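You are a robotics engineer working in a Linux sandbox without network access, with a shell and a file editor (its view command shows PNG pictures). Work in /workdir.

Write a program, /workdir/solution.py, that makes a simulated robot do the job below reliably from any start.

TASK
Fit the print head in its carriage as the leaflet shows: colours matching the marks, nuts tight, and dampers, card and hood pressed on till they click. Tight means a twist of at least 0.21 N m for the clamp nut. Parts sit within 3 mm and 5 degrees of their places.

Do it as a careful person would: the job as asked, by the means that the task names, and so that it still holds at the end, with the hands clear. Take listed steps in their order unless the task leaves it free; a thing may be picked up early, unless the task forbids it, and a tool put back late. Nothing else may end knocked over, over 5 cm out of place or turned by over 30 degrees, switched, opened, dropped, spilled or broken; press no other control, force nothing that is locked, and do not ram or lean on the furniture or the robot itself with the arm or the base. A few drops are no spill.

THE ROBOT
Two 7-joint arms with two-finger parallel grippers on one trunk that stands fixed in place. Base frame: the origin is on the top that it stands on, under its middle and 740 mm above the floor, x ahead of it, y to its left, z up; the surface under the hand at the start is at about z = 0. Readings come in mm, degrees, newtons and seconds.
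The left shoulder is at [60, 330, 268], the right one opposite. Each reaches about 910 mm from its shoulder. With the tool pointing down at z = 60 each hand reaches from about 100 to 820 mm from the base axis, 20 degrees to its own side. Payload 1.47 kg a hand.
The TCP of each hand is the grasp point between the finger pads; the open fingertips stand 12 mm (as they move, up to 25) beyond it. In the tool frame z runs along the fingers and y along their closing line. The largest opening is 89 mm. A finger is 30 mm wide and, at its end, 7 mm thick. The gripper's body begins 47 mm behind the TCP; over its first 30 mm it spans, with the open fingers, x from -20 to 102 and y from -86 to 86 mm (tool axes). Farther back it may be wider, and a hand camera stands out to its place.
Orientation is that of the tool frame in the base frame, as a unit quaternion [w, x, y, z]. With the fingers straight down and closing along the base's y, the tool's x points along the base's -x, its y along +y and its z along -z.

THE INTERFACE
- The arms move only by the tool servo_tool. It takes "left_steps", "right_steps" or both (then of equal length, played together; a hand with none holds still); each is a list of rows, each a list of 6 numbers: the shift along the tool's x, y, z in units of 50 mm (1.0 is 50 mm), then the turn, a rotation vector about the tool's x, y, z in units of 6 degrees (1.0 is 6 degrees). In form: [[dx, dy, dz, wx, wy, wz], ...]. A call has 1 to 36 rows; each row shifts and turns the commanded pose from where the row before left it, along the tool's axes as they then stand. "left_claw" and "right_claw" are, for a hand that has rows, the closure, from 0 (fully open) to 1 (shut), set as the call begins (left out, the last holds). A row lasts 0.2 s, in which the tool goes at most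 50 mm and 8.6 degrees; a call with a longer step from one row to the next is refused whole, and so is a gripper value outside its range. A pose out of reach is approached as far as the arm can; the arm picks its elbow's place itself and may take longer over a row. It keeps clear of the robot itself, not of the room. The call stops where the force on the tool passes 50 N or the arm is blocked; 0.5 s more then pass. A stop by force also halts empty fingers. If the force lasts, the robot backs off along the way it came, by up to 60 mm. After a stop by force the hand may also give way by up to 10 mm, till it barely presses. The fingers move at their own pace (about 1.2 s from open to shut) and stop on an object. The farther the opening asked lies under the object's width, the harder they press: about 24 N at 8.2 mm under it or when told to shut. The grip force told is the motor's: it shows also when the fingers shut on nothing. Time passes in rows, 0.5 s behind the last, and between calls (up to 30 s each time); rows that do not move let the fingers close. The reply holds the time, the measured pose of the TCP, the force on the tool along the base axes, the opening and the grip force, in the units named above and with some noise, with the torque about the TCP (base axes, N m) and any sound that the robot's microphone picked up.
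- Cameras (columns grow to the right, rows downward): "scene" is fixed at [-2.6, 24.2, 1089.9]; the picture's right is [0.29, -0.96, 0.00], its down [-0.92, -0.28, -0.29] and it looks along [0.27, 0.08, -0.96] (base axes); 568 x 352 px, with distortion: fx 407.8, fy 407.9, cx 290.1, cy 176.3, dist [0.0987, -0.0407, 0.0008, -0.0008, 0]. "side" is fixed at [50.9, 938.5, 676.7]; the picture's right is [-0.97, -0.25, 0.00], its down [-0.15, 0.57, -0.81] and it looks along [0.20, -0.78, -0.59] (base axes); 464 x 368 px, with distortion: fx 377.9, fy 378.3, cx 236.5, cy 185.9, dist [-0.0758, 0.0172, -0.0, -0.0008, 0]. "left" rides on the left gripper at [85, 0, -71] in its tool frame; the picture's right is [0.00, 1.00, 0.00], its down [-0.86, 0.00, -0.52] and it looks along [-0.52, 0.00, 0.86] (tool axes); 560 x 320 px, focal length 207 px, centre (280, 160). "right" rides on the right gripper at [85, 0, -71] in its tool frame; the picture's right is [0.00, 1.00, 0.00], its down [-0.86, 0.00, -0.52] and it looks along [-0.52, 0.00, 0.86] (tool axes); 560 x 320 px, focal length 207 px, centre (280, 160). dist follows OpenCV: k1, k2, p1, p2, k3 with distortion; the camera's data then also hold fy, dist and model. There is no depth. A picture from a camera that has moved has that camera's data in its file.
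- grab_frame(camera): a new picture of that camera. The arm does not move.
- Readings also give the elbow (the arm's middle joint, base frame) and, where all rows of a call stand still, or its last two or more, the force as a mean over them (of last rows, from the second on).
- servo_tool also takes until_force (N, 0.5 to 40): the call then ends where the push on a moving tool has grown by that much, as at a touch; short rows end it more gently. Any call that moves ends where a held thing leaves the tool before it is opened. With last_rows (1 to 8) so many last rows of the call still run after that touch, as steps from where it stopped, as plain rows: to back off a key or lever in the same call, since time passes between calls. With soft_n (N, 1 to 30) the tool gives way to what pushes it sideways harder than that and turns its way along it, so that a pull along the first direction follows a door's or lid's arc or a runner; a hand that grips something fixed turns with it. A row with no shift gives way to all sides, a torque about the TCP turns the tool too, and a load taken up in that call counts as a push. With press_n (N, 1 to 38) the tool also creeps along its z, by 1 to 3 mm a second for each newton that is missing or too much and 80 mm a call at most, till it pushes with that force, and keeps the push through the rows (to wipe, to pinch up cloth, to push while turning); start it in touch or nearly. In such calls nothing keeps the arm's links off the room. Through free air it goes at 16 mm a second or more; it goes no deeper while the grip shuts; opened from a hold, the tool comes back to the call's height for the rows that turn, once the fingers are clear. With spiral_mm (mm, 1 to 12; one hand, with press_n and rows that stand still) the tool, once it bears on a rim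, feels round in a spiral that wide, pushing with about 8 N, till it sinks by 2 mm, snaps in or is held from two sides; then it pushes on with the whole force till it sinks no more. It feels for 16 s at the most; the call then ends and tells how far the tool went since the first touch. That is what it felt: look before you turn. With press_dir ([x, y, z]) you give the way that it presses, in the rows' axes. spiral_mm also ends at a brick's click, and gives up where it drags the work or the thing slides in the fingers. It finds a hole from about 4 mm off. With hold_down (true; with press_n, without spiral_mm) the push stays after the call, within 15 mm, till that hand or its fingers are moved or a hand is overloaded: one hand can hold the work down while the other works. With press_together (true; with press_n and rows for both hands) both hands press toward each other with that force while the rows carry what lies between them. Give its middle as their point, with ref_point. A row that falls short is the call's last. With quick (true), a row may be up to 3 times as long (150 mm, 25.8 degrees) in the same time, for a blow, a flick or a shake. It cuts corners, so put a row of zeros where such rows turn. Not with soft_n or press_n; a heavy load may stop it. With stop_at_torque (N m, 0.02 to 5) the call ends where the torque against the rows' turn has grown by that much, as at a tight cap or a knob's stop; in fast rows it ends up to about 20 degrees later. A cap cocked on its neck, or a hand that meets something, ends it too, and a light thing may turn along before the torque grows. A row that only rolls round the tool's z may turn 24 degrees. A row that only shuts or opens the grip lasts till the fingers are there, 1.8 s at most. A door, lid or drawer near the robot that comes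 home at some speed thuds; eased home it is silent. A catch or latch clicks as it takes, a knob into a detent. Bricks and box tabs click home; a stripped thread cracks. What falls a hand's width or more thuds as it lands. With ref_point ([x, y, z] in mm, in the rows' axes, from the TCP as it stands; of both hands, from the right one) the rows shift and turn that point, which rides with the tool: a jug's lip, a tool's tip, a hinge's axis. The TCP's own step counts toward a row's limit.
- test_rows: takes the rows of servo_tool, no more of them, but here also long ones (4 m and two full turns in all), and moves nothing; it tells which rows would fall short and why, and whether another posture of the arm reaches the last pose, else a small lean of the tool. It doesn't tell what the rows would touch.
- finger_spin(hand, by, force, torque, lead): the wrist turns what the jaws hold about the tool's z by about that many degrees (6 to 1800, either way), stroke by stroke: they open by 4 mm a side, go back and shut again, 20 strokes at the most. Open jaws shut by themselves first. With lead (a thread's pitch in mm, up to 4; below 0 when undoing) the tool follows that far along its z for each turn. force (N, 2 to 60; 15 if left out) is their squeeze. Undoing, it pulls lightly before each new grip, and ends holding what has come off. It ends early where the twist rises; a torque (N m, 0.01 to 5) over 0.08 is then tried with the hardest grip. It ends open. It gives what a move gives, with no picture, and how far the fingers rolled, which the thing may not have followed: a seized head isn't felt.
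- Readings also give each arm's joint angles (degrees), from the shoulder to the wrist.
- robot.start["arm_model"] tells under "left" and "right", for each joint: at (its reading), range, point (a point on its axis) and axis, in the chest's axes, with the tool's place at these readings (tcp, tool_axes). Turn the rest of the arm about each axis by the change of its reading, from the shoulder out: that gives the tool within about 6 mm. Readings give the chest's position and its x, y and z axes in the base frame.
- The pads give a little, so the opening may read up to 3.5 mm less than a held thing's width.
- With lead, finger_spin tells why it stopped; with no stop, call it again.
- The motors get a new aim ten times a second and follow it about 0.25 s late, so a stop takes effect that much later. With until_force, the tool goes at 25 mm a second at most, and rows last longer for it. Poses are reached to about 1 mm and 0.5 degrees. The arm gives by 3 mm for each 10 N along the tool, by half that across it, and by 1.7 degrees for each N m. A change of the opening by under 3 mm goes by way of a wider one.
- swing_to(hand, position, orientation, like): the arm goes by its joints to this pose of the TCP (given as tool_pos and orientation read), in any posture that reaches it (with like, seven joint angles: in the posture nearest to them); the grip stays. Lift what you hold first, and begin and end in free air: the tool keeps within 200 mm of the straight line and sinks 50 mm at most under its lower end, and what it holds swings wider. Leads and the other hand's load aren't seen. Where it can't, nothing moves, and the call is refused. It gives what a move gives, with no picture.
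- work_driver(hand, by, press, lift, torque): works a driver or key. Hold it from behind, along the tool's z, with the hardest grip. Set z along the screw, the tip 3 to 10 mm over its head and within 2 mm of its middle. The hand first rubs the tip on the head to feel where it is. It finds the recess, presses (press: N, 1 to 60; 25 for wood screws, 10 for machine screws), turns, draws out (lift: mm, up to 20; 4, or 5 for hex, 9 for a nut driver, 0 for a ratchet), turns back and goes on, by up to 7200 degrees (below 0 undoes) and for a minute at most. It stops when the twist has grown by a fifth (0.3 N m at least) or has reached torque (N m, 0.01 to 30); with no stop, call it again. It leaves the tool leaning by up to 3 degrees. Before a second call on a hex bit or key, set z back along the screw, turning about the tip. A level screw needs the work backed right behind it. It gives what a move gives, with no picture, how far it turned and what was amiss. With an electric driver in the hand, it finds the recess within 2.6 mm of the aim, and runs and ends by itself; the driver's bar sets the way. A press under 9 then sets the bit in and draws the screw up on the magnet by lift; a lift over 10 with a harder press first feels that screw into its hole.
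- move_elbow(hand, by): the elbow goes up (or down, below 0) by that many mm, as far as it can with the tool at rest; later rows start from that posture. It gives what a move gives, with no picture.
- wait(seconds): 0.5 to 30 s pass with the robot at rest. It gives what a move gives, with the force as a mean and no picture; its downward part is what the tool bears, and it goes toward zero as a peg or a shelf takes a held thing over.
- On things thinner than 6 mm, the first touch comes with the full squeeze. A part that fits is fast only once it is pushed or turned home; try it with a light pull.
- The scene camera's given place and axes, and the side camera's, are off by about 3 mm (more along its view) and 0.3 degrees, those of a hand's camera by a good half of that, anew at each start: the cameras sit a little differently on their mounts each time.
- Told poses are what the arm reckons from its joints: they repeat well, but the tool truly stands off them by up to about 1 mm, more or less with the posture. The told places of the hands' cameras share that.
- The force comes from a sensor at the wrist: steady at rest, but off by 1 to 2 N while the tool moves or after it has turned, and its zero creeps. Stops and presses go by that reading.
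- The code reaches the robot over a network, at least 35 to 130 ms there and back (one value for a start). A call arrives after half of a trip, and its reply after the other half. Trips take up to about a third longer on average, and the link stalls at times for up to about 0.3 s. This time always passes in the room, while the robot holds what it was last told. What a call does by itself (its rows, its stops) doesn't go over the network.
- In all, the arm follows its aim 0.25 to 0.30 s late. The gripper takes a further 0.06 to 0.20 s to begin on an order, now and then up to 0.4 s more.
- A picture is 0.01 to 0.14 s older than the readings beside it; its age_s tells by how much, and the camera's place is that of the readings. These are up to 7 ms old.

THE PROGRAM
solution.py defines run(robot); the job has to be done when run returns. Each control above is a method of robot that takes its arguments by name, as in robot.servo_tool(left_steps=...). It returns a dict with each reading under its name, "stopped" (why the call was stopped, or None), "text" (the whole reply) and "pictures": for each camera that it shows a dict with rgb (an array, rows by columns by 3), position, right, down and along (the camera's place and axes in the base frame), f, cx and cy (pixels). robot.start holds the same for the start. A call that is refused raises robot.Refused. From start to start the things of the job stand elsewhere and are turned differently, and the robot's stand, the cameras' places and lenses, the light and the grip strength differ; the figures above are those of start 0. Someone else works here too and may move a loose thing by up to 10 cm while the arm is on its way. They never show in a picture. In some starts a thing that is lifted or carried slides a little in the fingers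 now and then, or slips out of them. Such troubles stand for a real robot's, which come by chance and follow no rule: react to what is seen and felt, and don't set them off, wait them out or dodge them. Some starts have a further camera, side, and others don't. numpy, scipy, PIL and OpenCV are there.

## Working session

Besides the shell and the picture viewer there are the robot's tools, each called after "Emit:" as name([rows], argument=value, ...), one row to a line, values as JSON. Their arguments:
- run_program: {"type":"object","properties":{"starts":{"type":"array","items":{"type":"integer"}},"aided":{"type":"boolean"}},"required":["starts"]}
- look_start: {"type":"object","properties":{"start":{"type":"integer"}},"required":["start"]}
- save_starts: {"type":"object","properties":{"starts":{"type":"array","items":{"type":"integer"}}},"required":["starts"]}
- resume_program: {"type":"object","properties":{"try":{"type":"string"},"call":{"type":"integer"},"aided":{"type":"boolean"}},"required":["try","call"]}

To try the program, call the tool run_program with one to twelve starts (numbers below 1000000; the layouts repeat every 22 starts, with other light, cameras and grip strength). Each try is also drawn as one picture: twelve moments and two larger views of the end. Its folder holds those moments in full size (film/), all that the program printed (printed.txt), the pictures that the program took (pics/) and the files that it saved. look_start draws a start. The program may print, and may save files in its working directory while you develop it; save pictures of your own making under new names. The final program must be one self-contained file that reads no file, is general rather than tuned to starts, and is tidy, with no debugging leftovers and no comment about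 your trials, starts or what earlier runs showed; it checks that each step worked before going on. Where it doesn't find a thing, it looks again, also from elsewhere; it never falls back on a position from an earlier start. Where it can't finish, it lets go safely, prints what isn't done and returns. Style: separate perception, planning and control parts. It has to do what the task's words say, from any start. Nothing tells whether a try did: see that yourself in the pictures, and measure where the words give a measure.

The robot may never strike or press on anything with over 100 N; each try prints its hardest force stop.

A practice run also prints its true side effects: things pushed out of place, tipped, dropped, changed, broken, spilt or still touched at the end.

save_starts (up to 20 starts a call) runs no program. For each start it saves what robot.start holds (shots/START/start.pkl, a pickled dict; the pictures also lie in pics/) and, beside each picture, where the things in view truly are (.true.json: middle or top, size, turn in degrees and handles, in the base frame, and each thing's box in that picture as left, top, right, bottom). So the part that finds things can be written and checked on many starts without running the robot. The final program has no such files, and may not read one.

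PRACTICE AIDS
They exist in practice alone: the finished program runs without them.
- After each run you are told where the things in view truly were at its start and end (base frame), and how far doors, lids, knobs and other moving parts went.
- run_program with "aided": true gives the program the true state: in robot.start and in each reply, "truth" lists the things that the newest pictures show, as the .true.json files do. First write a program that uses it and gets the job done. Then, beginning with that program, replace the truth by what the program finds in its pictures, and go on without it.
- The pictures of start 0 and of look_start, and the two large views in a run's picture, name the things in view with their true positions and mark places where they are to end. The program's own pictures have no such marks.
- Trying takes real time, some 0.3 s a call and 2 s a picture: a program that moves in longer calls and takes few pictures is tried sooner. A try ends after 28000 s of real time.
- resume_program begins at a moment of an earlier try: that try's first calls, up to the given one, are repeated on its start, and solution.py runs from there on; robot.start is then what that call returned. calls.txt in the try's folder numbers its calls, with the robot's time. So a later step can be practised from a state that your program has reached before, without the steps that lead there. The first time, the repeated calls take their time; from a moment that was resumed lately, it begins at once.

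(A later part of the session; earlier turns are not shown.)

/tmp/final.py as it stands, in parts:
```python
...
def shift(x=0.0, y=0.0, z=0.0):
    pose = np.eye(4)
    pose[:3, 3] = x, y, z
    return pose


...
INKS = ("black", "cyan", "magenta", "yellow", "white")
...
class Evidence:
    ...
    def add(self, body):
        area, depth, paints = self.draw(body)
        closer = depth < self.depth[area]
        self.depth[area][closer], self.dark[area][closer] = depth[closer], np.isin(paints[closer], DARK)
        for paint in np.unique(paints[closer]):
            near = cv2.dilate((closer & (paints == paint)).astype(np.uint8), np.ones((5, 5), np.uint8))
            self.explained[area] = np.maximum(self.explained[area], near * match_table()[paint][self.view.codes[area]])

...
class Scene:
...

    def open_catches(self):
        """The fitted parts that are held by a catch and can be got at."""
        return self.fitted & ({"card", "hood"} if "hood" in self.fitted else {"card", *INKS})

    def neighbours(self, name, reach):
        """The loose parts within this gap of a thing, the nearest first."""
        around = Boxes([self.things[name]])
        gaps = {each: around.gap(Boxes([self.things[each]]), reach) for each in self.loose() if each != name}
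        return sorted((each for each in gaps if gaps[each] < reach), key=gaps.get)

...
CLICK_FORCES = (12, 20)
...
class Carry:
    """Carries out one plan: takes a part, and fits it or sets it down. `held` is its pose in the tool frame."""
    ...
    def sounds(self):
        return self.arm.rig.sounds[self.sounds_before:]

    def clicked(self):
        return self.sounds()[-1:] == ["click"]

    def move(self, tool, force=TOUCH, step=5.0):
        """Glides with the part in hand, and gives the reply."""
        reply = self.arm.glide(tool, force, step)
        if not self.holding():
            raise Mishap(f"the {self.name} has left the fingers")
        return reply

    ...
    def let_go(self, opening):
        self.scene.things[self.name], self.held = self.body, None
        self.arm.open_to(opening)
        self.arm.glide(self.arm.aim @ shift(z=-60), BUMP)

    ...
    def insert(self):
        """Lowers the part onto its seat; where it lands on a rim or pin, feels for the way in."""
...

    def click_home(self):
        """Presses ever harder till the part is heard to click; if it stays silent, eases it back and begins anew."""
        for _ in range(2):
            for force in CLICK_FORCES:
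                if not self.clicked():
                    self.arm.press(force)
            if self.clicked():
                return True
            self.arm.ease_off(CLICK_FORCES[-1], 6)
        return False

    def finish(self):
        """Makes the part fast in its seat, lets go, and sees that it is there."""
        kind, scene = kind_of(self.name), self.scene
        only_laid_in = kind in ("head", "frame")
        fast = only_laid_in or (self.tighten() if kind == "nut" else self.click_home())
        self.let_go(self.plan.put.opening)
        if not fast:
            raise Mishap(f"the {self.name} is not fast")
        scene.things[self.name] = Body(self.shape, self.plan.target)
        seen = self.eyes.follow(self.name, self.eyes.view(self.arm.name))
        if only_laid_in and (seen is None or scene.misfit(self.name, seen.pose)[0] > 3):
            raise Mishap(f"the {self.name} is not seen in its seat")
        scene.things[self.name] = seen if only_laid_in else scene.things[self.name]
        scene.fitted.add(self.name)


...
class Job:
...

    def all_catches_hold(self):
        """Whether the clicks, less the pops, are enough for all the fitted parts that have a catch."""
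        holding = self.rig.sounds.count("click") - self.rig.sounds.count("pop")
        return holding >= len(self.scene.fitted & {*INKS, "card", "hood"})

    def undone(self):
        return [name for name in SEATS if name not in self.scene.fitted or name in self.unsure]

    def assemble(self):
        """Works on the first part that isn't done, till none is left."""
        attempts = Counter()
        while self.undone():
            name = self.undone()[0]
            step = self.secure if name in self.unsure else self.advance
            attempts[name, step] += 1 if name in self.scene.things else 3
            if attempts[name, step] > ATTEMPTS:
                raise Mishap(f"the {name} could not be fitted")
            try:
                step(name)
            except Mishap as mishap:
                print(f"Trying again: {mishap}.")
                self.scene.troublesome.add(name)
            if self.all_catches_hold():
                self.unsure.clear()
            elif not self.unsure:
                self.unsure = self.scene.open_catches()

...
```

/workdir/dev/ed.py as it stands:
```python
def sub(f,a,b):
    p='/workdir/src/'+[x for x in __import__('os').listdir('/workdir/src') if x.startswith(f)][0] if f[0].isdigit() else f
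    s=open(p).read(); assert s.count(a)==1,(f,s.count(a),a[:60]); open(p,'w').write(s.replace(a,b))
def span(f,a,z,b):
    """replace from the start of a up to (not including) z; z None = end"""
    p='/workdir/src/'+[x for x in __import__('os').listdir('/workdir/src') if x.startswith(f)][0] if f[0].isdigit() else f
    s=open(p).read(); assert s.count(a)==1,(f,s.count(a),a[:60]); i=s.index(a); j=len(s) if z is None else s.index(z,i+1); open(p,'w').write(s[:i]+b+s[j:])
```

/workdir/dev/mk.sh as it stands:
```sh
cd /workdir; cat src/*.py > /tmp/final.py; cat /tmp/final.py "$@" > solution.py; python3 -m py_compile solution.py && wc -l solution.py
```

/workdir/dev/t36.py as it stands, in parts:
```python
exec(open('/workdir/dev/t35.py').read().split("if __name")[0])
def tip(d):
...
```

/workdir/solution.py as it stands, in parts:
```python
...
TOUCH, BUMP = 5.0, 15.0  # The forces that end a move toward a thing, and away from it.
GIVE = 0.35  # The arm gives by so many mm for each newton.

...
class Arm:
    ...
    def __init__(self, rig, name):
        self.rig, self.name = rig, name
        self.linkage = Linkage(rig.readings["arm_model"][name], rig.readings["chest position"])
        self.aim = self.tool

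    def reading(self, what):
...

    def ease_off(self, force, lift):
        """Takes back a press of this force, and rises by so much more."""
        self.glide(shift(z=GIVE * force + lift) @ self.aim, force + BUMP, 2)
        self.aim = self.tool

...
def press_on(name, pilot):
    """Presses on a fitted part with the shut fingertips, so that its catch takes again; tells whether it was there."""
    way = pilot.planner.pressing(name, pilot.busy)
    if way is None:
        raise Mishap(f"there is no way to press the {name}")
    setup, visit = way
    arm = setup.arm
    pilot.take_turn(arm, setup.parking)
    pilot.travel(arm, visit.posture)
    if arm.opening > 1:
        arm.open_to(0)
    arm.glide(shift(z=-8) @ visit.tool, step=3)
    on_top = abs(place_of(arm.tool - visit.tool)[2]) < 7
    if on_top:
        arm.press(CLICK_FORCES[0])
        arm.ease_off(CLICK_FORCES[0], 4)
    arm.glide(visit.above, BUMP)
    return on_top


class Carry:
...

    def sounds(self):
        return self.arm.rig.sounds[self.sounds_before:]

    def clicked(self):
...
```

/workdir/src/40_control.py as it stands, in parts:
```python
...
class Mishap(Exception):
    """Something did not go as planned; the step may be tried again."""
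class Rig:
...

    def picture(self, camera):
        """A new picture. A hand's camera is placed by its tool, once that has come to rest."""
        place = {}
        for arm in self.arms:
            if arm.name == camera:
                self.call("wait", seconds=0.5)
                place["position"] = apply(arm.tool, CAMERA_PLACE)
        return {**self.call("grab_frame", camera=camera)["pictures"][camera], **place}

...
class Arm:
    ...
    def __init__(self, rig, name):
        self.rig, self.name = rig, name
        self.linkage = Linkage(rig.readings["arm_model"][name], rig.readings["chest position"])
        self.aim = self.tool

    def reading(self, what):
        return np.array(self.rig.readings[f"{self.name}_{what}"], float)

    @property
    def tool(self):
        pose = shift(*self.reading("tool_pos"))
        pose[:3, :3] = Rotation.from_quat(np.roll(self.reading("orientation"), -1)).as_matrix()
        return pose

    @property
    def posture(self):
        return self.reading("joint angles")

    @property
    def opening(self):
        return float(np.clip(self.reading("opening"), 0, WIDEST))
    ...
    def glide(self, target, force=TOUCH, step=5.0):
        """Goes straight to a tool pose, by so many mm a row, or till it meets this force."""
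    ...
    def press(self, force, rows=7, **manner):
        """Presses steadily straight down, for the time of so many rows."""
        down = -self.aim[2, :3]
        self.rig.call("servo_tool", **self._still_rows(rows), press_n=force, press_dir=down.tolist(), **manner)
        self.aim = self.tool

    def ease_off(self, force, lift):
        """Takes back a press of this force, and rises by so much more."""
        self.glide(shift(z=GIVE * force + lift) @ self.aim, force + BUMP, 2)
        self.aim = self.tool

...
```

Emit:
run_program(starts=[49569,51815,52938,20076], aided=true)

```text
start 49569: the program ran to its end; ended at 1589 s after 816 calls; force stops 0; side effects: none; picture: runs/033_start49569/film.png
truly, at the start (base frame, mm): print head middle [269.0, 504.0, 17.0], turned 62.0 degrees; clamp frame middle [194.0, 291.0, 7.0], turned 61.0 degrees; clamp nut middle [473.0, 272.0, 10.0], turned 31.0 degrees; clamp nut middle [164.0, 93.0, 10.0], turned -79.0 degrees; black damper middle [227.0, 63.0, 20.0], turned -134.0 degrees; cyan damper middle [489.0, 193.0, 20.0], turned 12.0 degrees; magenta damper middle [248.0, 141.0, 20.0], turned 14.0 degrees; yellow damper middle [283.0, 45.0, 20.0], turned -72.0 degrees; white damper middle [456.0, 39.0, 20.0], turned -102.0 degrees; driver card middle [271.0, -212.0, 23.0], turned 51.0 degrees; damper hood middle [498.0, 420.0, 19.0], turned 123.0 degrees; print head leaflet middle [636.0, 121.0, 133.0], turned -91.0 degrees; peg board middle [365.0, -55.0, 8.0], turned -90.0 degrees
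truly, at the end (base frame, mm): print head middle [340.0, 220.0, 33.0], turned -90.0 degrees; clamp frame middle [340.0, 221.0, 47.0], turned 90.0 degrees; clamp nut middle [340.0, 305.0, 58.0], turned 48.0 degrees; clamp nut middle [340.0, 135.0, 58.0], turned -15.0 degrees; black damper middle [340.0, 264.0, 60.0], turned -90.0 degrees; cyan damper middle [340.0, 242.0, 60.0], turned 90.0 degrees; magenta damper middle [340.0, 220.0, 60.0], turned 90.0 degrees; yellow damper middle [340.0, 198.0, 60.0], turned -91.0 degrees; white damper middle [340.0, 176.0, 60.0], turned -91.0 degrees; driver card middle [398.0, 220.0, 41.0], turned 89.0 degrees; damper hood middle [498.0, 420.0, 19.0], turned 123.0 degrees; peg board middle [365.0, -55.0, 8.0], turned -90.0 degrees
Trying again: the card is not fast.
Trying again: the card is not fast.
Trying again: the card is not fast.
Trying again: the card is not fast.
Trying again: the card is not fast.
Trying again: the card is not fast.
Trying again: the card is not fast.
Trying again: the card is not fast.
Trying again: the card is not fast.
Trying again: the card is not fast.
Trying again: the card is not fast.
Trying again: the card is not fast.
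Trying again: the card is not fast.
Trying again: the card is not fast.
Trying again: the card is not fast.
Trying again: the card is not fast.
Stopped: the card could not be fitted. Not done: card, hood.
heard snap|pop|snap|snap|pop|snap|snap|pop|snap|snap|pop|snap|snap|snap
mishaps 16 real 1749 cpu 128

start 51815: the program ran to its end; ended at 1724 s after 882 calls; force stops 0; side effects: none; picture: runs/033_start51815/film.png
truly, at the start (base frame, mm): print head middle [107.0, -50.0, 17.0], turned 54.0 degrees; clamp frame middle [251.0, 42.0, 7.0], turned -56.0 degrees; clamp nut middle [296.0, -321.0, 10.0], turned 135.0 degrees; clamp nut middle [605.0, -229.0, 10.0], turned 102.0 degrees; black damper middle [353.0, -294.0, 20.0], turned 46.0 degrees; cyan damper middle [516.0, -164.0, 20.0], turned 62.0 degrees; magenta damper middle [710.0, -301.0, 20.0], turned 30.0 degrees; yellow damper middle [570.0, -177.0, 20.0], turned 170.0 degrees; white damper middle [365.0, -418.0, 20.0], turned 138.0 degrees; driver card middle [272.0, -257.0, 23.0], turned -115.0 degrees; damper hood middle [183.0, -236.0, 19.0], turned -151.0 degrees; peg board middle [580.0, -346.0, 8.0], turned -45.0 degrees; print head leaflet middle [676.0, -56.0, 133.0], turned -45.0 degrees
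truly, at the end (base frame, mm): print head middle [368.0, -170.0, 33.0], turned -45.0 degrees; clamp frame middle [368.0, -170.0, 47.0], turned -45.0 degrees; clamp nut middle [428.0, -230.0, 58.0], turned 118.0 degrees; clamp nut middle [308.0, -109.0, 58.0], turned 121.0 degrees; black damper middle [337.0, -138.0, 60.0], turned 135.0 degrees; cyan damper middle [353.0, -154.0, 60.0], turned 135.0 degrees; magenta damper middle [368.0, -170.0, 60.0], turned 135.0 degrees; yellow damper middle [384.0, -185.0, 60.0], turned 135.0 degrees; white damper middle [400.0, -201.0, 60.0], turned 135.0 degrees; driver card middle [409.0, -128.0, 40.0], turned -45.0 degrees; damper hood middle [183.0, -236.0, 19.0], turned -151.0 degrees
Trying again: the white is crooked in the fingers.
Trying again: the card is not fast.
Trying again: the card is not fast.
Trying again: the card is not fast.
Trying again: the card is not fast.
Trying again: the card is not fast.
Trying again: the card is not fast.
Trying again: the card is not fast.
Trying again: the card is not fast.
Trying again: the card is not fast.
Trying again: the card is not fast.
Trying again: the card is not fast.
Trying again: the card is not fast.
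Trying again: the card is not fast.
Trying again: the card is not fast.
Trying again: the card is not fast.
Trying again: the card is not fast.
Stopped: the card could not be fitted. Not done: card, hood.
heard snap|pop|snap|snap|pop|snap|snap|pop|snap|snap|pop|snap|snap|pop|snap|snap
mishaps 17 real 1901 cpu 145

start 52938: the program ran to its end; ended at 1219 s after 573 calls; force stops 0; side effects: none; picture: runs/033_start52938/film.png
truly, at the start (base frame, mm): print head middle [282.0, 357.0, 17.0], turned 53.0 degrees; clamp frame middle [543.0, 387.0, 7.0], turned -130.0 degrees; clamp nut middle [396.0, 105.0, 10.0], turned 93.0 degrees; clamp nut middle [137.0, 212.0, 10.0], turned 69.0 degrees; black damper middle [270.0, -150.0, 20.0], turned -123.0 degrees; cyan damper middle [183.0, -83.0, 20.0], turned -96.0 degrees; magenta damper middle [59.0, -149.0, 20.0], turned -61.0 degrees; yellow damper middle [211.0, 284.0, 20.0], turned 14.0 degrees; white damper middle [328.0, 20.0, 20.0], turned 154.0 degrees; driver card middle [258.0, -20.0, 23.0], turned -152.0 degrees; damper hood middle [653.0, 318.0, 19.0], turned 53.0 degrees; print head leaflet middle [521.0, 13.0, 133.0], turned -131.0 degrees; peg board middle [148.0, -14.0, 8.0], turned -135.0 degrees
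truly, at the end (base frame, mm): print head middle [325.0, 199.0, 33.0], turned -135.0 degrees; clamp frame middle [326.0, 198.0, 47.0], turned -135.0 degrees; clamp nut middle [265.0, 138.0, 58.0], turned 60.0 degrees; clamp nut middle [385.0, 258.0, 58.0], turned 93.0 degrees; black damper middle [356.0, 230.0, 60.0], turned -135.0 degrees; cyan damper middle [341.0, 214.0, 60.0], turned -135.0 degrees; magenta damper middle [325.0, 199.0, 60.0], turned 45.0 degrees; yellow damper middle [310.0, 183.0, 60.0], turned 45.0 degrees; white damper middle [294.0, 168.0, 60.0], turned -134.0 degrees; driver card middle [366.0, 157.0, 39.0], turned -135.0 degrees; damper hood middle [326.0, 198.0, 67.0], turned 45.0 degrees; peg board middle [148.0, -14.0, 8.0], turned -135.0 degrees; print head leaflet middle [521.0, 13.0, 133.0], turned -131.0 degrees
Trying again: the fingers missed the frame.
Trying again: the nut 2 is crooked in the fingers.
Trying again: the black is not fast.
Trying again: the yellow has left the fingers.
All parts are fitted.
heard snap|pop|snap|pop|snap|snap|pop|snap|snap|pop|snap|snap|pop|snap|snap|pop|snap|snap|snap|pop|snap
mishaps 4 real 1435 cpu 108

start 20076: the program ran to its end; ended at 1969 s after 1025 calls; force stops 0; side effects: none; picture: runs/033_start20076/film.png
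truly, at the start (base frame, mm): print head middle [115.0, 169.0, 17.0], turned 95.0 degrees; clamp frame middle [280.0, 484.0, 7.0], turned -113.0 degrees; clamp nut middle [461.0, -201.0, 10.0], turned -32.0 degrees; clamp nut middle [418.0, 92.0, 10.0], turned -2.0 degrees; black damper middle [296.0, -296.0, 20.0], turned 13.0 degrees; cyan damper middle [219.0, 298.0, 20.0], turned 141.0 degrees; magenta damper middle [112.0, -156.0, 20.0], turned 104.0 degrees; yellow damper middle [453.0, 45.0, 20.0], turned 161.0 degrees; white damper middle [180.0, 102.0, 20.0], turned -157.0 degrees; driver card middle [246.0, -114.0, 23.0], turned 95.0 degrees; damper hood middle [398.0, 486.0, 19.0], turned -94.0 degrees; peg board middle [315.0, -105.0, 8.0], turned -90.0 degrees; print head leaflet middle [586.0, 150.0, 133.0], turned -90.0 degrees
truly, at the end (base frame, mm): print head middle [290.0, 170.0, 33.0], turned -90.0 degrees; clamp frame middle [289.0, 170.0, 47.0], turned 90.0 degrees; clamp nut middle [290.0, 85.0, 58.0], turned -18.0 degrees; clamp nut middle [290.0, 255.0, 58.0], turned 20.0 degrees; black damper middle [290.0, 214.0, 60.0], turned 90.0 degrees; cyan damper middle [290.0, 192.0, 60.0], turned 90.0 degrees; magenta damper middle [290.0, 170.0, 60.0], turned -90.0 degrees; yellow damper middle [290.0, 148.0, 60.0], turned -90.0 degrees; white damper middle [290.0, 126.0, 60.0], turned -90.0 degrees; driver card middle [348.0, 170.0, 40.0], turned 89.0 degrees; damper hood middle [398.0, 486.0, 19.0], turned -94.0 degrees
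Trying again: the head is not where it was.
Trying again: the black is not fast.
Trying again: the cyan is not fast.
Trying again: a swing was stopped: stopped (left hand): the held thing left the tool; the commanded pose is now the measured one.
Trying again: the card is not fast.
Trying again: the card is not fast.
Trying again: the card is not fast.
Trying again: the card is not fast.
Trying again: the card is not fast.
Trying again: the card is not fast.
Trying again: the card is not fast.
Trying again: the card is not fast.
Trying again: the card is not fast.
Trying again: the card is not fast.
Trying again: the card is not fast.
Trying again: the card is not fast.
Trying again: the card is not fast.
Trying again: the card is not fast.
Trying again: the card is not fast.
Trying again: the card is not fast.
Stopped: the card could not be fitted. Not done: card, hood.
heard snap|pop|snap|snap|pop|snap|snap|pop|snap|snap|pop|snap|snap|pop|snap|snap
mishaps 20 real 2109 cpu 188
```

```bash
cd /workdir && grep "black is not fast" -B11 runs/033_start52938/trace.txt | cut -c1-170; grep "cyan is not fast" -B11 runs/033_start20076/trace.txt | cut -c1-170; grep -A7 "> secure" runs/033_start52938/trace.txt | grep "servo\|secure" | cut -c1-150 | head -36
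cat > /tmp/e.py <<'E'
import sys; sys.path.insert(0,'/workdir/dev')
from ed import *
span('42','    def clicked(self):','    def move(','')
span('42','    def click_home(self):','    def finish(','''    def click_home(self):
        """Presses ever harder till the part clicks; tells whether it has, now or in an earlier attempt."""
        for force in CLICK_FORCES:
            if self.sounds()[-1:] != ["click"]:
                self.arm.press(force)
        return "click" in self.sounds() or self.arm.rig.catches_holding > len(self.scene.catches())

''')
sub('40','''    def picture(self, camera):''','''    @property
    def catches_holding(self):
        return self.sounds.count("click") - self.sounds.count("pop")

    def picture(self, camera):''')
span('26','    def open_catches(self):','    def neighbours','''    def catches(self):
        """The fitted parts that are held by a catch."""
        return self.fitted & {*INKS, "card", "hood"}

    def bare_catches(self):
        """Those of them that can be got at."""
        return self.catches() - set(INKS) if "hood" in self.fitted else self.catches()

''')
span('50','    def all_catches_hold(self):','    def undone','')
sub('50','if self.all_catches_hold():','if self.rig.catches_holding >= len(self.scene.catches()):')
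sub('50','self.scene.open_catches()','self.scene.bare_catches()')
E
python /tmp/e.py; cat > dev/deaf.py <<'E'

# practice only: a mishap right after the click, and a real pop by pulling a damper up before letting go
_fin=Carry.finish; _DONE=set()
def _finish(s):
    if s.name in ('cyan','card','hood') and s.name not in _DONE:
        _DONE.add(s.name); s.click_home(); s.let_go(s.plan.put.opening); raise Mishap('forced')
    if s.name in ('magenta','white'):
        s.click_home(); s.arm.glide(shift(z=-1)@s.arm.aim,30); s.arm.ease_off(0 if s.arm.reading('ft_force')[2]<6 else 14,4.5); s.click_home=lambda:True
    return _fin(s)
Carry.finish=_finish
E
sh dev/mk.sh dev/deaf.py dev/trace.py
```

```text
  #257 servo r {'until_force': 5.0} t706 p(356.2,229.5,85.4) F(0.4,0.3,0.5) op14.0  heard: snap stopped in row 10 (right hand): TOUCH H=0.4 held(0.7,0.3,45.0)(-0.1,-0.0,0
 > finish 
  #258 servo r {'press_n': 12} t708 p(356.5,230.0,85.4) F(-3.1,-4.8,12.1) op14.0 
  #259 servo r {'press_n': 20} t710 p(356.2,230.2,85.4) F(-5.4,-9.5,20.0) op14.0 
  #260 servo r {'until_force': 35.0} t712 p(356.6,229.2,85.3) F(-0.3,1.3,0.7) op14.0 
  #261 servo r {'press_n': 12} t714 p(356.5,229.8,85.3) F(-2.6,-4.4,11.0) op14.0 
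  #262 servo r {'press_n': 20} t716 p(356.5,229.9,85.3) F(-5.4,-10.1,20.2) op14.0 
  #263 servo r {'until_force': 35.0} t718 p(355.9,229.4,85.5) F(0.4,0.0,0.6) op14.0 
  = click_home  False 
  #264 servo r {'right_claw': 0.71} t720 p(355.7,229.4,85.4) F(-0.1,0.2,-0.4) op26.0 
  #265 servo r {'until_force': 15.0} t723 p(355.9,229.2,146.0) F(-0.1,-0.2,0.0) op26.0 
  !! finish Mishap the black is not fast
  #285 servo r {'until_force': 5.0} t773 p(291.1,187.9,88.4) F(-0.3,-0.5,0.3) op29.9  heard: snap stopped in row 10 (right hand): TOUCH H=-0.2 held(-4.8,-0.1,48.6)(0.0,-0
 > finish 
  #286 servo r {'press_n': 12} t775 p(291.1,188.0,88.3) F(-2.1,-5.2,11.9) op29.9 
  #287 servo r {'press_n': 20} t777 p(291.2,188.0,88.3) F(-3.7,-9.1,19.1) op29.9 
  #288 servo r {'until_force': 35.0} t779 p(290.4,187.0,88.1) F(0.6,1.4,-3.6) op29.9 
  #289 servo r {'press_n': 12} t781 p(290.7,188.0,88.2) F(-2.5,-6.3,12.4) op29.9 
  #290 servo r {'press_n': 20} t783 p(290.9,188.0,88.2) F(-4.5,-10.6,19.6) op29.9 
  #291 servo r {'until_force': 35.0} t785 p(290.3,186.9,88.2) F(0.3,0.5,-2.0) op29.9 
  = click_home  False 
  #292 servo r {'right_claw': 0.53} t786 p(290.4,187.2,89.2) F(0.0,0.2,0.1) op42.1 
  #293 servo r {'until_force': 15.0} t789 p(290.5,187.5,148.9) F(-0.2,0.0,-0.1) op42.1 
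  !! finish Mishap the cyan is not fast
> secure black
 #296 servo l {'left_claw': 1.0} t772 p(355.1,228.3,129.0) F(-0.2,-0.1,0.1) op0.0 
 #297 servo l {'until_force': 5.0} t774 p(355.1,228.6,104.3) F(0.1,0.3,1.6) op0.0  heard: snap stopped in row 10 (left hand): TOUCH
 #298 servo l {'press_n': 12} t776 p(355.4,228.6,104.2) F(-4.7,1.7,10.8) op0.0 
 #299 servo l {'until_force': 27.0} t778 p(355.4,228.9,107.8) F(-0.2,-0.2,-0.1) op0.0 
 #300 servo l {'until_force': 15.0} t780 p(355.4,228.8,129.1) F(-0.2,0.0,0.2) op0.0 
> secure black
 #507 servo r {'right_claw': 1.0} t1103 p(355.0,228.3,129.2) F(0.2,-0.2,-0.1) op0.0 
 #508 servo r {'until_force': 5.0} t1105 p(355.2,228.9,104.8) F(-0.5,-0.2,1.2) op0.0  stopped in row 11 (right hand): TOUCH
 #509 servo r {'press_n': 12} t1108 p(355.2,229.1,104.6) F(-3.3,-5.0,11.7) op0.0 
 #510 servo r {'until_force': 27.0} t1109 p(355.1,228.9,104.8) F(-0.1,0.3,0.9) op0.0 
 #511 servo r {'until_force': 15.0} t1111 p(355.3,228.3,128.2) F(0.1,-0.2,-0.3) op0.0 
> secure cyan
 #513 servo r {'until_force': 5.0} t1115 p(340.3,213.2,104.9) F(0.0,0.2,0.5) op0.0  stopped in row 11 (right hand): TOUCH
 #514 servo r {'press_n': 12} t1117 p(340.3,213.5,104.7) F(-3.4,-6.7,11.6) op0.0 
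 #515 servo r {'until_force': 27.0} t1119 p(340.3,213.4,104.9) F(0.0,0.0,0.6) op0.0 
 #516 servo r {'until_force': 15.0} t1120 p(339.3,212.7,129.1) F(-0.2,-0.2,-0.1) op0.0 
> secure magenta
 #518 servo r {'until_force': 5.0} t1125 p(324.2,197.5,104.9) F(0.0,-0.1,0.4) op0.0  stopped in row 11 (right hand): TOUCH
 #519 servo r {'press_n': 12} t1127 p(324.3,197.8,104.7) F(-3.6,-6.8,12.3) op0.0 
 #520 servo r {'until_force': 27.0} t1129 p(324.2,197.9,105.6) F(0.2,0.0,-0.3) op0.0 
 #521 servo r {'until_force': 15.0} t1130 p(325.3,197.8,129.1) F(-0.2,0.1,0.1) op0.0 
> secure yellow
 #523 servo r {'until_force': 5.0} t1135 p(309.0,182.5,104.9) F(-0.6,-0.3,0.5) op0.0  stopped in row 11 (right hand): TOUCH
 #524 servo r {'press_n': 12} t1137 p(309.1,182.8,104.7) F(-3.5,-7.3,12.6) op0.0 
 #525 servo r {'until_force': 27.0} t1138 p(309.1,182.4,105.8) F(-0.7,0.6,0.5) op0.0 
 #526 servo r {'until_force': 15.0} t1140 p(309.0,182.1,129.3) F(0.2,-0.3,0.0) op0.0 
> secure white
 #528 servo r {'until_force': 5.0} t1144 p(294.1,166.2,104.7) F(-0.5,0.0,0.2) op0.0  stopped in row 10 (right hand): TOUCH
 #529 servo r {'press_n': 12} t1146 p(294.2,166.5,104.6) F(-3.3,-6.6,11.6) op0.0 
 #530 servo r {'until_force': 27.0} t1148 p(294.0,166.3,106.8) F(-0.3,-0.2,-0.3) op0.0 
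 #531 servo r {'until_force': 15.0} t1149 p(292.5,167.3,128.9) F(0.2,0.6,-0.1) op0.0 
> secure card
 #533 servo r {'until_force': 5.0} t1154 p(365.2,156.9,86.8) F(-0.4,0.0,0.2) op0.0  stopped in row 10 (right hand): TOUCH
 #534 servo r {'press_n': 12} t1156 p(365.6,157.4,86.7) F(-4.0,-4.4,11.6) op0.0 
 #535 servo r {'until_force': 27.0} t1157 p(365.6,156.8,86.8) F(-0.3,-0.1,1.2) op0.0 
2414 solution.py
```

Emit:
run_program(starts=[49569,51815,52938,20076], aided=true)

```text
start 49569: the program ran to its end; ended at 1114 s after 532 calls; force stops 0; side effects: none; picture: runs/034_start49569/film.png
truly, at the start (base frame, mm): print head middle [269.0, 504.0, 17.0], turned 62.0 degrees; clamp frame middle [194.0, 291.0, 7.0], turned 61.0 degrees; clamp nut middle [473.0, 272.0, 10.0], turned 31.0 degrees; clamp nut middle [164.0, 93.0, 10.0], turned -79.0 degrees; black damper middle [227.0, 63.0, 20.0], turned -134.0 degrees; cyan damper middle [489.0, 193.0, 20.0], turned 12.0 degrees; magenta damper middle [248.0, 141.0, 20.0], turned 14.0 degrees; yellow damper middle [283.0, 45.0, 20.0], turned -72.0 degrees; white damper middle [456.0, 39.0, 20.0], turned -102.0 degrees; driver card middle [271.0, -212.0, 23.0], turned 51.0 degrees; damper hood middle [498.0, 420.0, 19.0], turned 123.0 degrees; print head leaflet middle [636.0, 121.0, 133.0], turned -91.0 degrees; peg board middle [365.0, -55.0, 8.0], turned -90.0 degrees
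truly, at the end (base frame, mm): print head middle [341.0, 220.0, 33.0], turned -90.0 degrees; clamp frame middle [340.0, 221.0, 47.0], turned 90.0 degrees; clamp nut middle [340.0, 305.0, 58.0], turned 58.0 degrees; clamp nut middle [340.0, 135.0, 58.0], turned -114.0 degrees; black damper middle [341.0, 264.0, 60.0], turned -90.0 degrees; cyan damper middle [341.0, 242.0, 60.0], turned 90.0 degrees; magenta damper middle [341.0, 220.0, 60.0], turned 90.0 degrees; yellow damper middle [341.0, 198.0, 60.0], turned -89.0 degrees; white damper middle [341.0, 176.0, 60.0], turned -90.0 degrees; driver card middle [398.0, 220.0, 39.0], turned 90.0 degrees; damper hood middle [340.0, 221.0, 67.0], turned 90.0 degrees; peg board middle [365.0, -55.0, 8.0], turned -90.0 degrees
Trying again: forced.
Trying again: forced.
Trying again: forced.
All parts are fitted.
heard snap|snap|pop|snap|snap|pop|snap|snap|pop|snap|snap|pop|snap|snap|snap|pop|snap
mishaps 3 real 1188 cpu 86

start 51815: the program ran to its end; ended at 1141 s after 526 calls; force stops 0; side effects: none; picture: runs/034_start51815/film.png
truly, at the start (base frame, mm): print head middle [107.0, -50.0, 17.0], turned 54.0 degrees; clamp frame middle [251.0, 42.0, 7.0], turned -56.0 degrees; clamp nut middle [296.0, -321.0, 10.0], turned 135.0 degrees; clamp nut middle [605.0, -229.0, 10.0], turned 102.0 degrees; black damper middle [353.0, -294.0, 20.0], turned 46.0 degrees; cyan damper middle [516.0, -164.0, 20.0], turned 62.0 degrees; magenta damper middle [710.0, -301.0, 20.0], turned 30.0 degrees; yellow damper middle [570.0, -177.0, 20.0], turned 170.0 degrees; white damper middle [365.0, -418.0, 20.0], turned 138.0 degrees; driver card middle [272.0, -257.0, 23.0], turned -115.0 degrees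; damper hood middle [183.0, -236.0, 19.0], turned -151.0 degrees; peg board middle [580.0, -346.0, 8.0], turned -45.0 degrees; print head leaflet middle [676.0, -56.0, 133.0], turned -45.0 degrees
truly, at the end (base frame, mm): print head middle [368.0, -169.0, 33.0], turned -45.0 degrees; clamp frame middle [367.0, -169.0, 47.0], turned -46.0 degrees; clamp nut middle [428.0, -230.0, 58.0], turned 114.0 degrees; clamp nut middle [308.0, -109.0, 58.0], turned 128.0 degrees; black damper middle [337.0, -138.0, 60.0], turned 135.0 degrees; cyan damper middle [353.0, -154.0, 60.0], turned 135.0 degrees; magenta damper middle [368.0, -169.0, 60.0], turned 135.0 degrees; yellow damper middle [384.0, -185.0, 60.0], turned 134.0 degrees; white damper middle [400.0, -201.0, 60.0], turned 135.0 degrees; driver card middle [409.0, -128.0, 39.0], turned -45.0 degrees; damper hood middle [367.0, -169.0, 67.0], turned 135.0 degrees
Trying again: forced.
Trying again: forced.
Trying again: forced.
All parts are fitted.
heard snap|snap|snap|pop|snap|snap|snap|pop|snap|snap|snap
mishaps 3 real 1210 cpu 94

start 52938: the program ran to its end; ended at 1281 s after 591 calls; force stops 0; side effects: none; picture: runs/034_start52938/film.png
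truly, at the start (base frame, mm): print head middle [282.0, 357.0, 17.0], turned 53.0 degrees; clamp frame middle [543.0, 387.0, 7.0], turned -130.0 degrees; clamp nut middle [396.0, 105.0, 10.0], turned 93.0 degrees; clamp nut middle [137.0, 212.0, 10.0], turned 69.0 degrees; black damper middle [270.0, -150.0, 20.0], turned -123.0 degrees; cyan damper middle [183.0, -83.0, 20.0], turned -96.0 degrees; magenta damper middle [59.0, -149.0, 20.0], turned -61.0 degrees; yellow damper middle [211.0, 284.0, 20.0], turned 14.0 degrees; white damper middle [328.0, 20.0, 20.0], turned 154.0 degrees; driver card middle [258.0, -20.0, 23.0], turned -152.0 degrees; damper hood middle [653.0, 318.0, 19.0], turned 53.0 degrees; print head leaflet middle [521.0, 13.0, 133.0], turned -131.0 degrees; peg board middle [148.0, -14.0, 8.0], turned -135.0 degrees
truly, at the end (base frame, mm): print head middle [325.0, 199.0, 33.0], turned -135.0 degrees; clamp frame middle [325.0, 197.0, 47.0], turned -135.0 degrees; clamp nut middle [265.0, 138.0, 58.0], turned -14.0 degrees; clamp nut middle [385.0, 258.0, 58.0], turned 95.0 degrees; black damper middle [356.0, 230.0, 60.0], turned -135.0 degrees; cyan damper middle [341.0, 214.0, 60.0], turned -135.0 degrees; magenta damper middle [325.0, 199.0, 60.0], turned 45.0 degrees; yellow damper middle [310.0, 183.0, 60.0], turned 45.0 degrees; white damper middle [294.0, 168.0, 60.0], turned -136.0 degrees; driver card middle [366.0, 157.0, 39.0], turned -135.0 degrees; damper hood middle [325.0, 197.0, 67.0], turned 45.0 degrees; peg board middle [148.0, -14.0, 8.0], turned -135.0 degrees; print head leaflet middle [521.0, 13.0, 133.0], turned -131.0 degrees
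Trying again: the frame has left the fingers.
Trying again: a swing was stopped: stopped (left hand): the held thing left the tool; the commanded pose is now the measured one.
Trying again: forced.
Trying again: forced.
Trying again: the hood is not where it was.
Trying again: forced.
All parts are fitted.
heard snap|snap|snap|pop|snap|snap|snap|pop|snap|snap|snap
mishaps 6 real 1367 cpu 131

start 20076: the program ran to its end; ended at 1104 s after 506 calls; force stops 0; side effects: none; picture: runs/034_start20076/film.png
truly, at the start (base frame, mm): print head middle [115.0, 169.0, 17.0], turned 95.0 degrees; clamp frame middle [280.0, 484.0, 7.0], turned -113.0 degrees; clamp nut middle [461.0, -201.0, 10.0], turned -32.0 degrees; clamp nut middle [418.0, 92.0, 10.0], turned -2.0 degrees; black damper middle [296.0, -296.0, 20.0], turned 13.0 degrees; cyan damper middle [219.0, 298.0, 20.0], turned 141.0 degrees; magenta damper middle [112.0, -156.0, 20.0], turned 104.0 degrees; yellow damper middle [453.0, 45.0, 20.0], turned 161.0 degrees; white damper middle [180.0, 102.0, 20.0], turned -157.0 degrees; driver card middle [246.0, -114.0, 23.0], turned 95.0 degrees; damper hood middle [398.0, 486.0, 19.0], turned -94.0 degrees; peg board middle [315.0, -105.0, 8.0], turned -90.0 degrees; print head leaflet middle [586.0, 150.0, 133.0], turned -90.0 degrees
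truly, at the end (base frame, mm): print head middle [290.0, 170.0, 33.0], turned -90.0 degrees; clamp frame middle [289.0, 170.0, 47.0], turned 90.0 degrees; clamp nut middle [290.0, 85.0, 58.0], turned -13.0 degrees; clamp nut middle [290.0, 255.0, 58.0], turned 15.0 degrees; black damper middle [290.0, 214.0, 60.0], turned 90.0 degrees; cyan damper middle [290.0, 192.0, 60.0], turned 90.0 degrees; magenta damper middle [290.0, 170.0, 60.0], turned -90.0 degrees; yellow damper middle [290.0, 148.0, 60.0], turned -90.0 degrees; white damper middle [290.0, 126.0, 60.0], turned -91.0 degrees; driver card middle [348.0, 170.0, 39.0], turned 90.0 degrees; damper hood middle [289.0, 170.0, 67.0], turned -90.0 degrees
Trying again: forced.
Trying again: forced.
Trying again: forced.
All parts are fitted.
heard snap|snap|snap|pop|snap|snap|snap|pop|snap|snap|snap
mishaps 3 real 1213 cpu 89
```

```bash
cd /workdir && cat > /tmp/e.py <<'E'
import sys; sys.path.insert(0,'/workdir/dev')
from ed import *
sub('40','GIVE = 0.35  # The arm gives by so many mm for each newton.','GIVE = 0.7  # The arm gives by at most so many mm for each newton.')
span('40','    def ease_off(self, force, lift):','        self.aim = self.tool\n','''    def ease_off(self, force):
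        """Takes back a press of this force."""
        self.glide(shift(z=GIVE * force) @ self.aim, force + BUMP, 2)
''')
sub('42','arm.ease_off(CLICK_FORCES[0], 4)','arm.ease_off(CLICK_FORCES[0])')
sub('42','''    def sounds(self):
''','''    def sounds(self):
        """The clicks and pops since this plan was begun."""
''')
E
python /tmp/e.py && sh dev/mk.sh && awk 'length>120' solution.py | wc -l && python - <<'E'
import ast,re
s=open('/workdir/solution.py').read(); t=ast.parse(s)
names={n.name for n in ast.walk(t) if isinstance(n,(ast.FunctionDef,ast.ClassDef))}|{n.id for a in t.body if isinstance(a,ast.Assign) for x in a.targets for n in ast.walk(x) if isinstance(n,ast.Name)}|{(a.asname or a.name) for n in t.body if isinstance(n,(ast.Import,ast.ImportFrom)) for a in n.names}
print('unused',[n for n in names if len(re.findall(r'\b'+n+r'\b',s))<2])
E
grep -n "open(\|truth\|pickle\|forced" solution.py; cp solution.py dev/final_035.py; md5sum solution.py
```

```text
2325 solution.py
0
unused []
99408cae8eed29c9d134bbc5d637398a  solution.py
```

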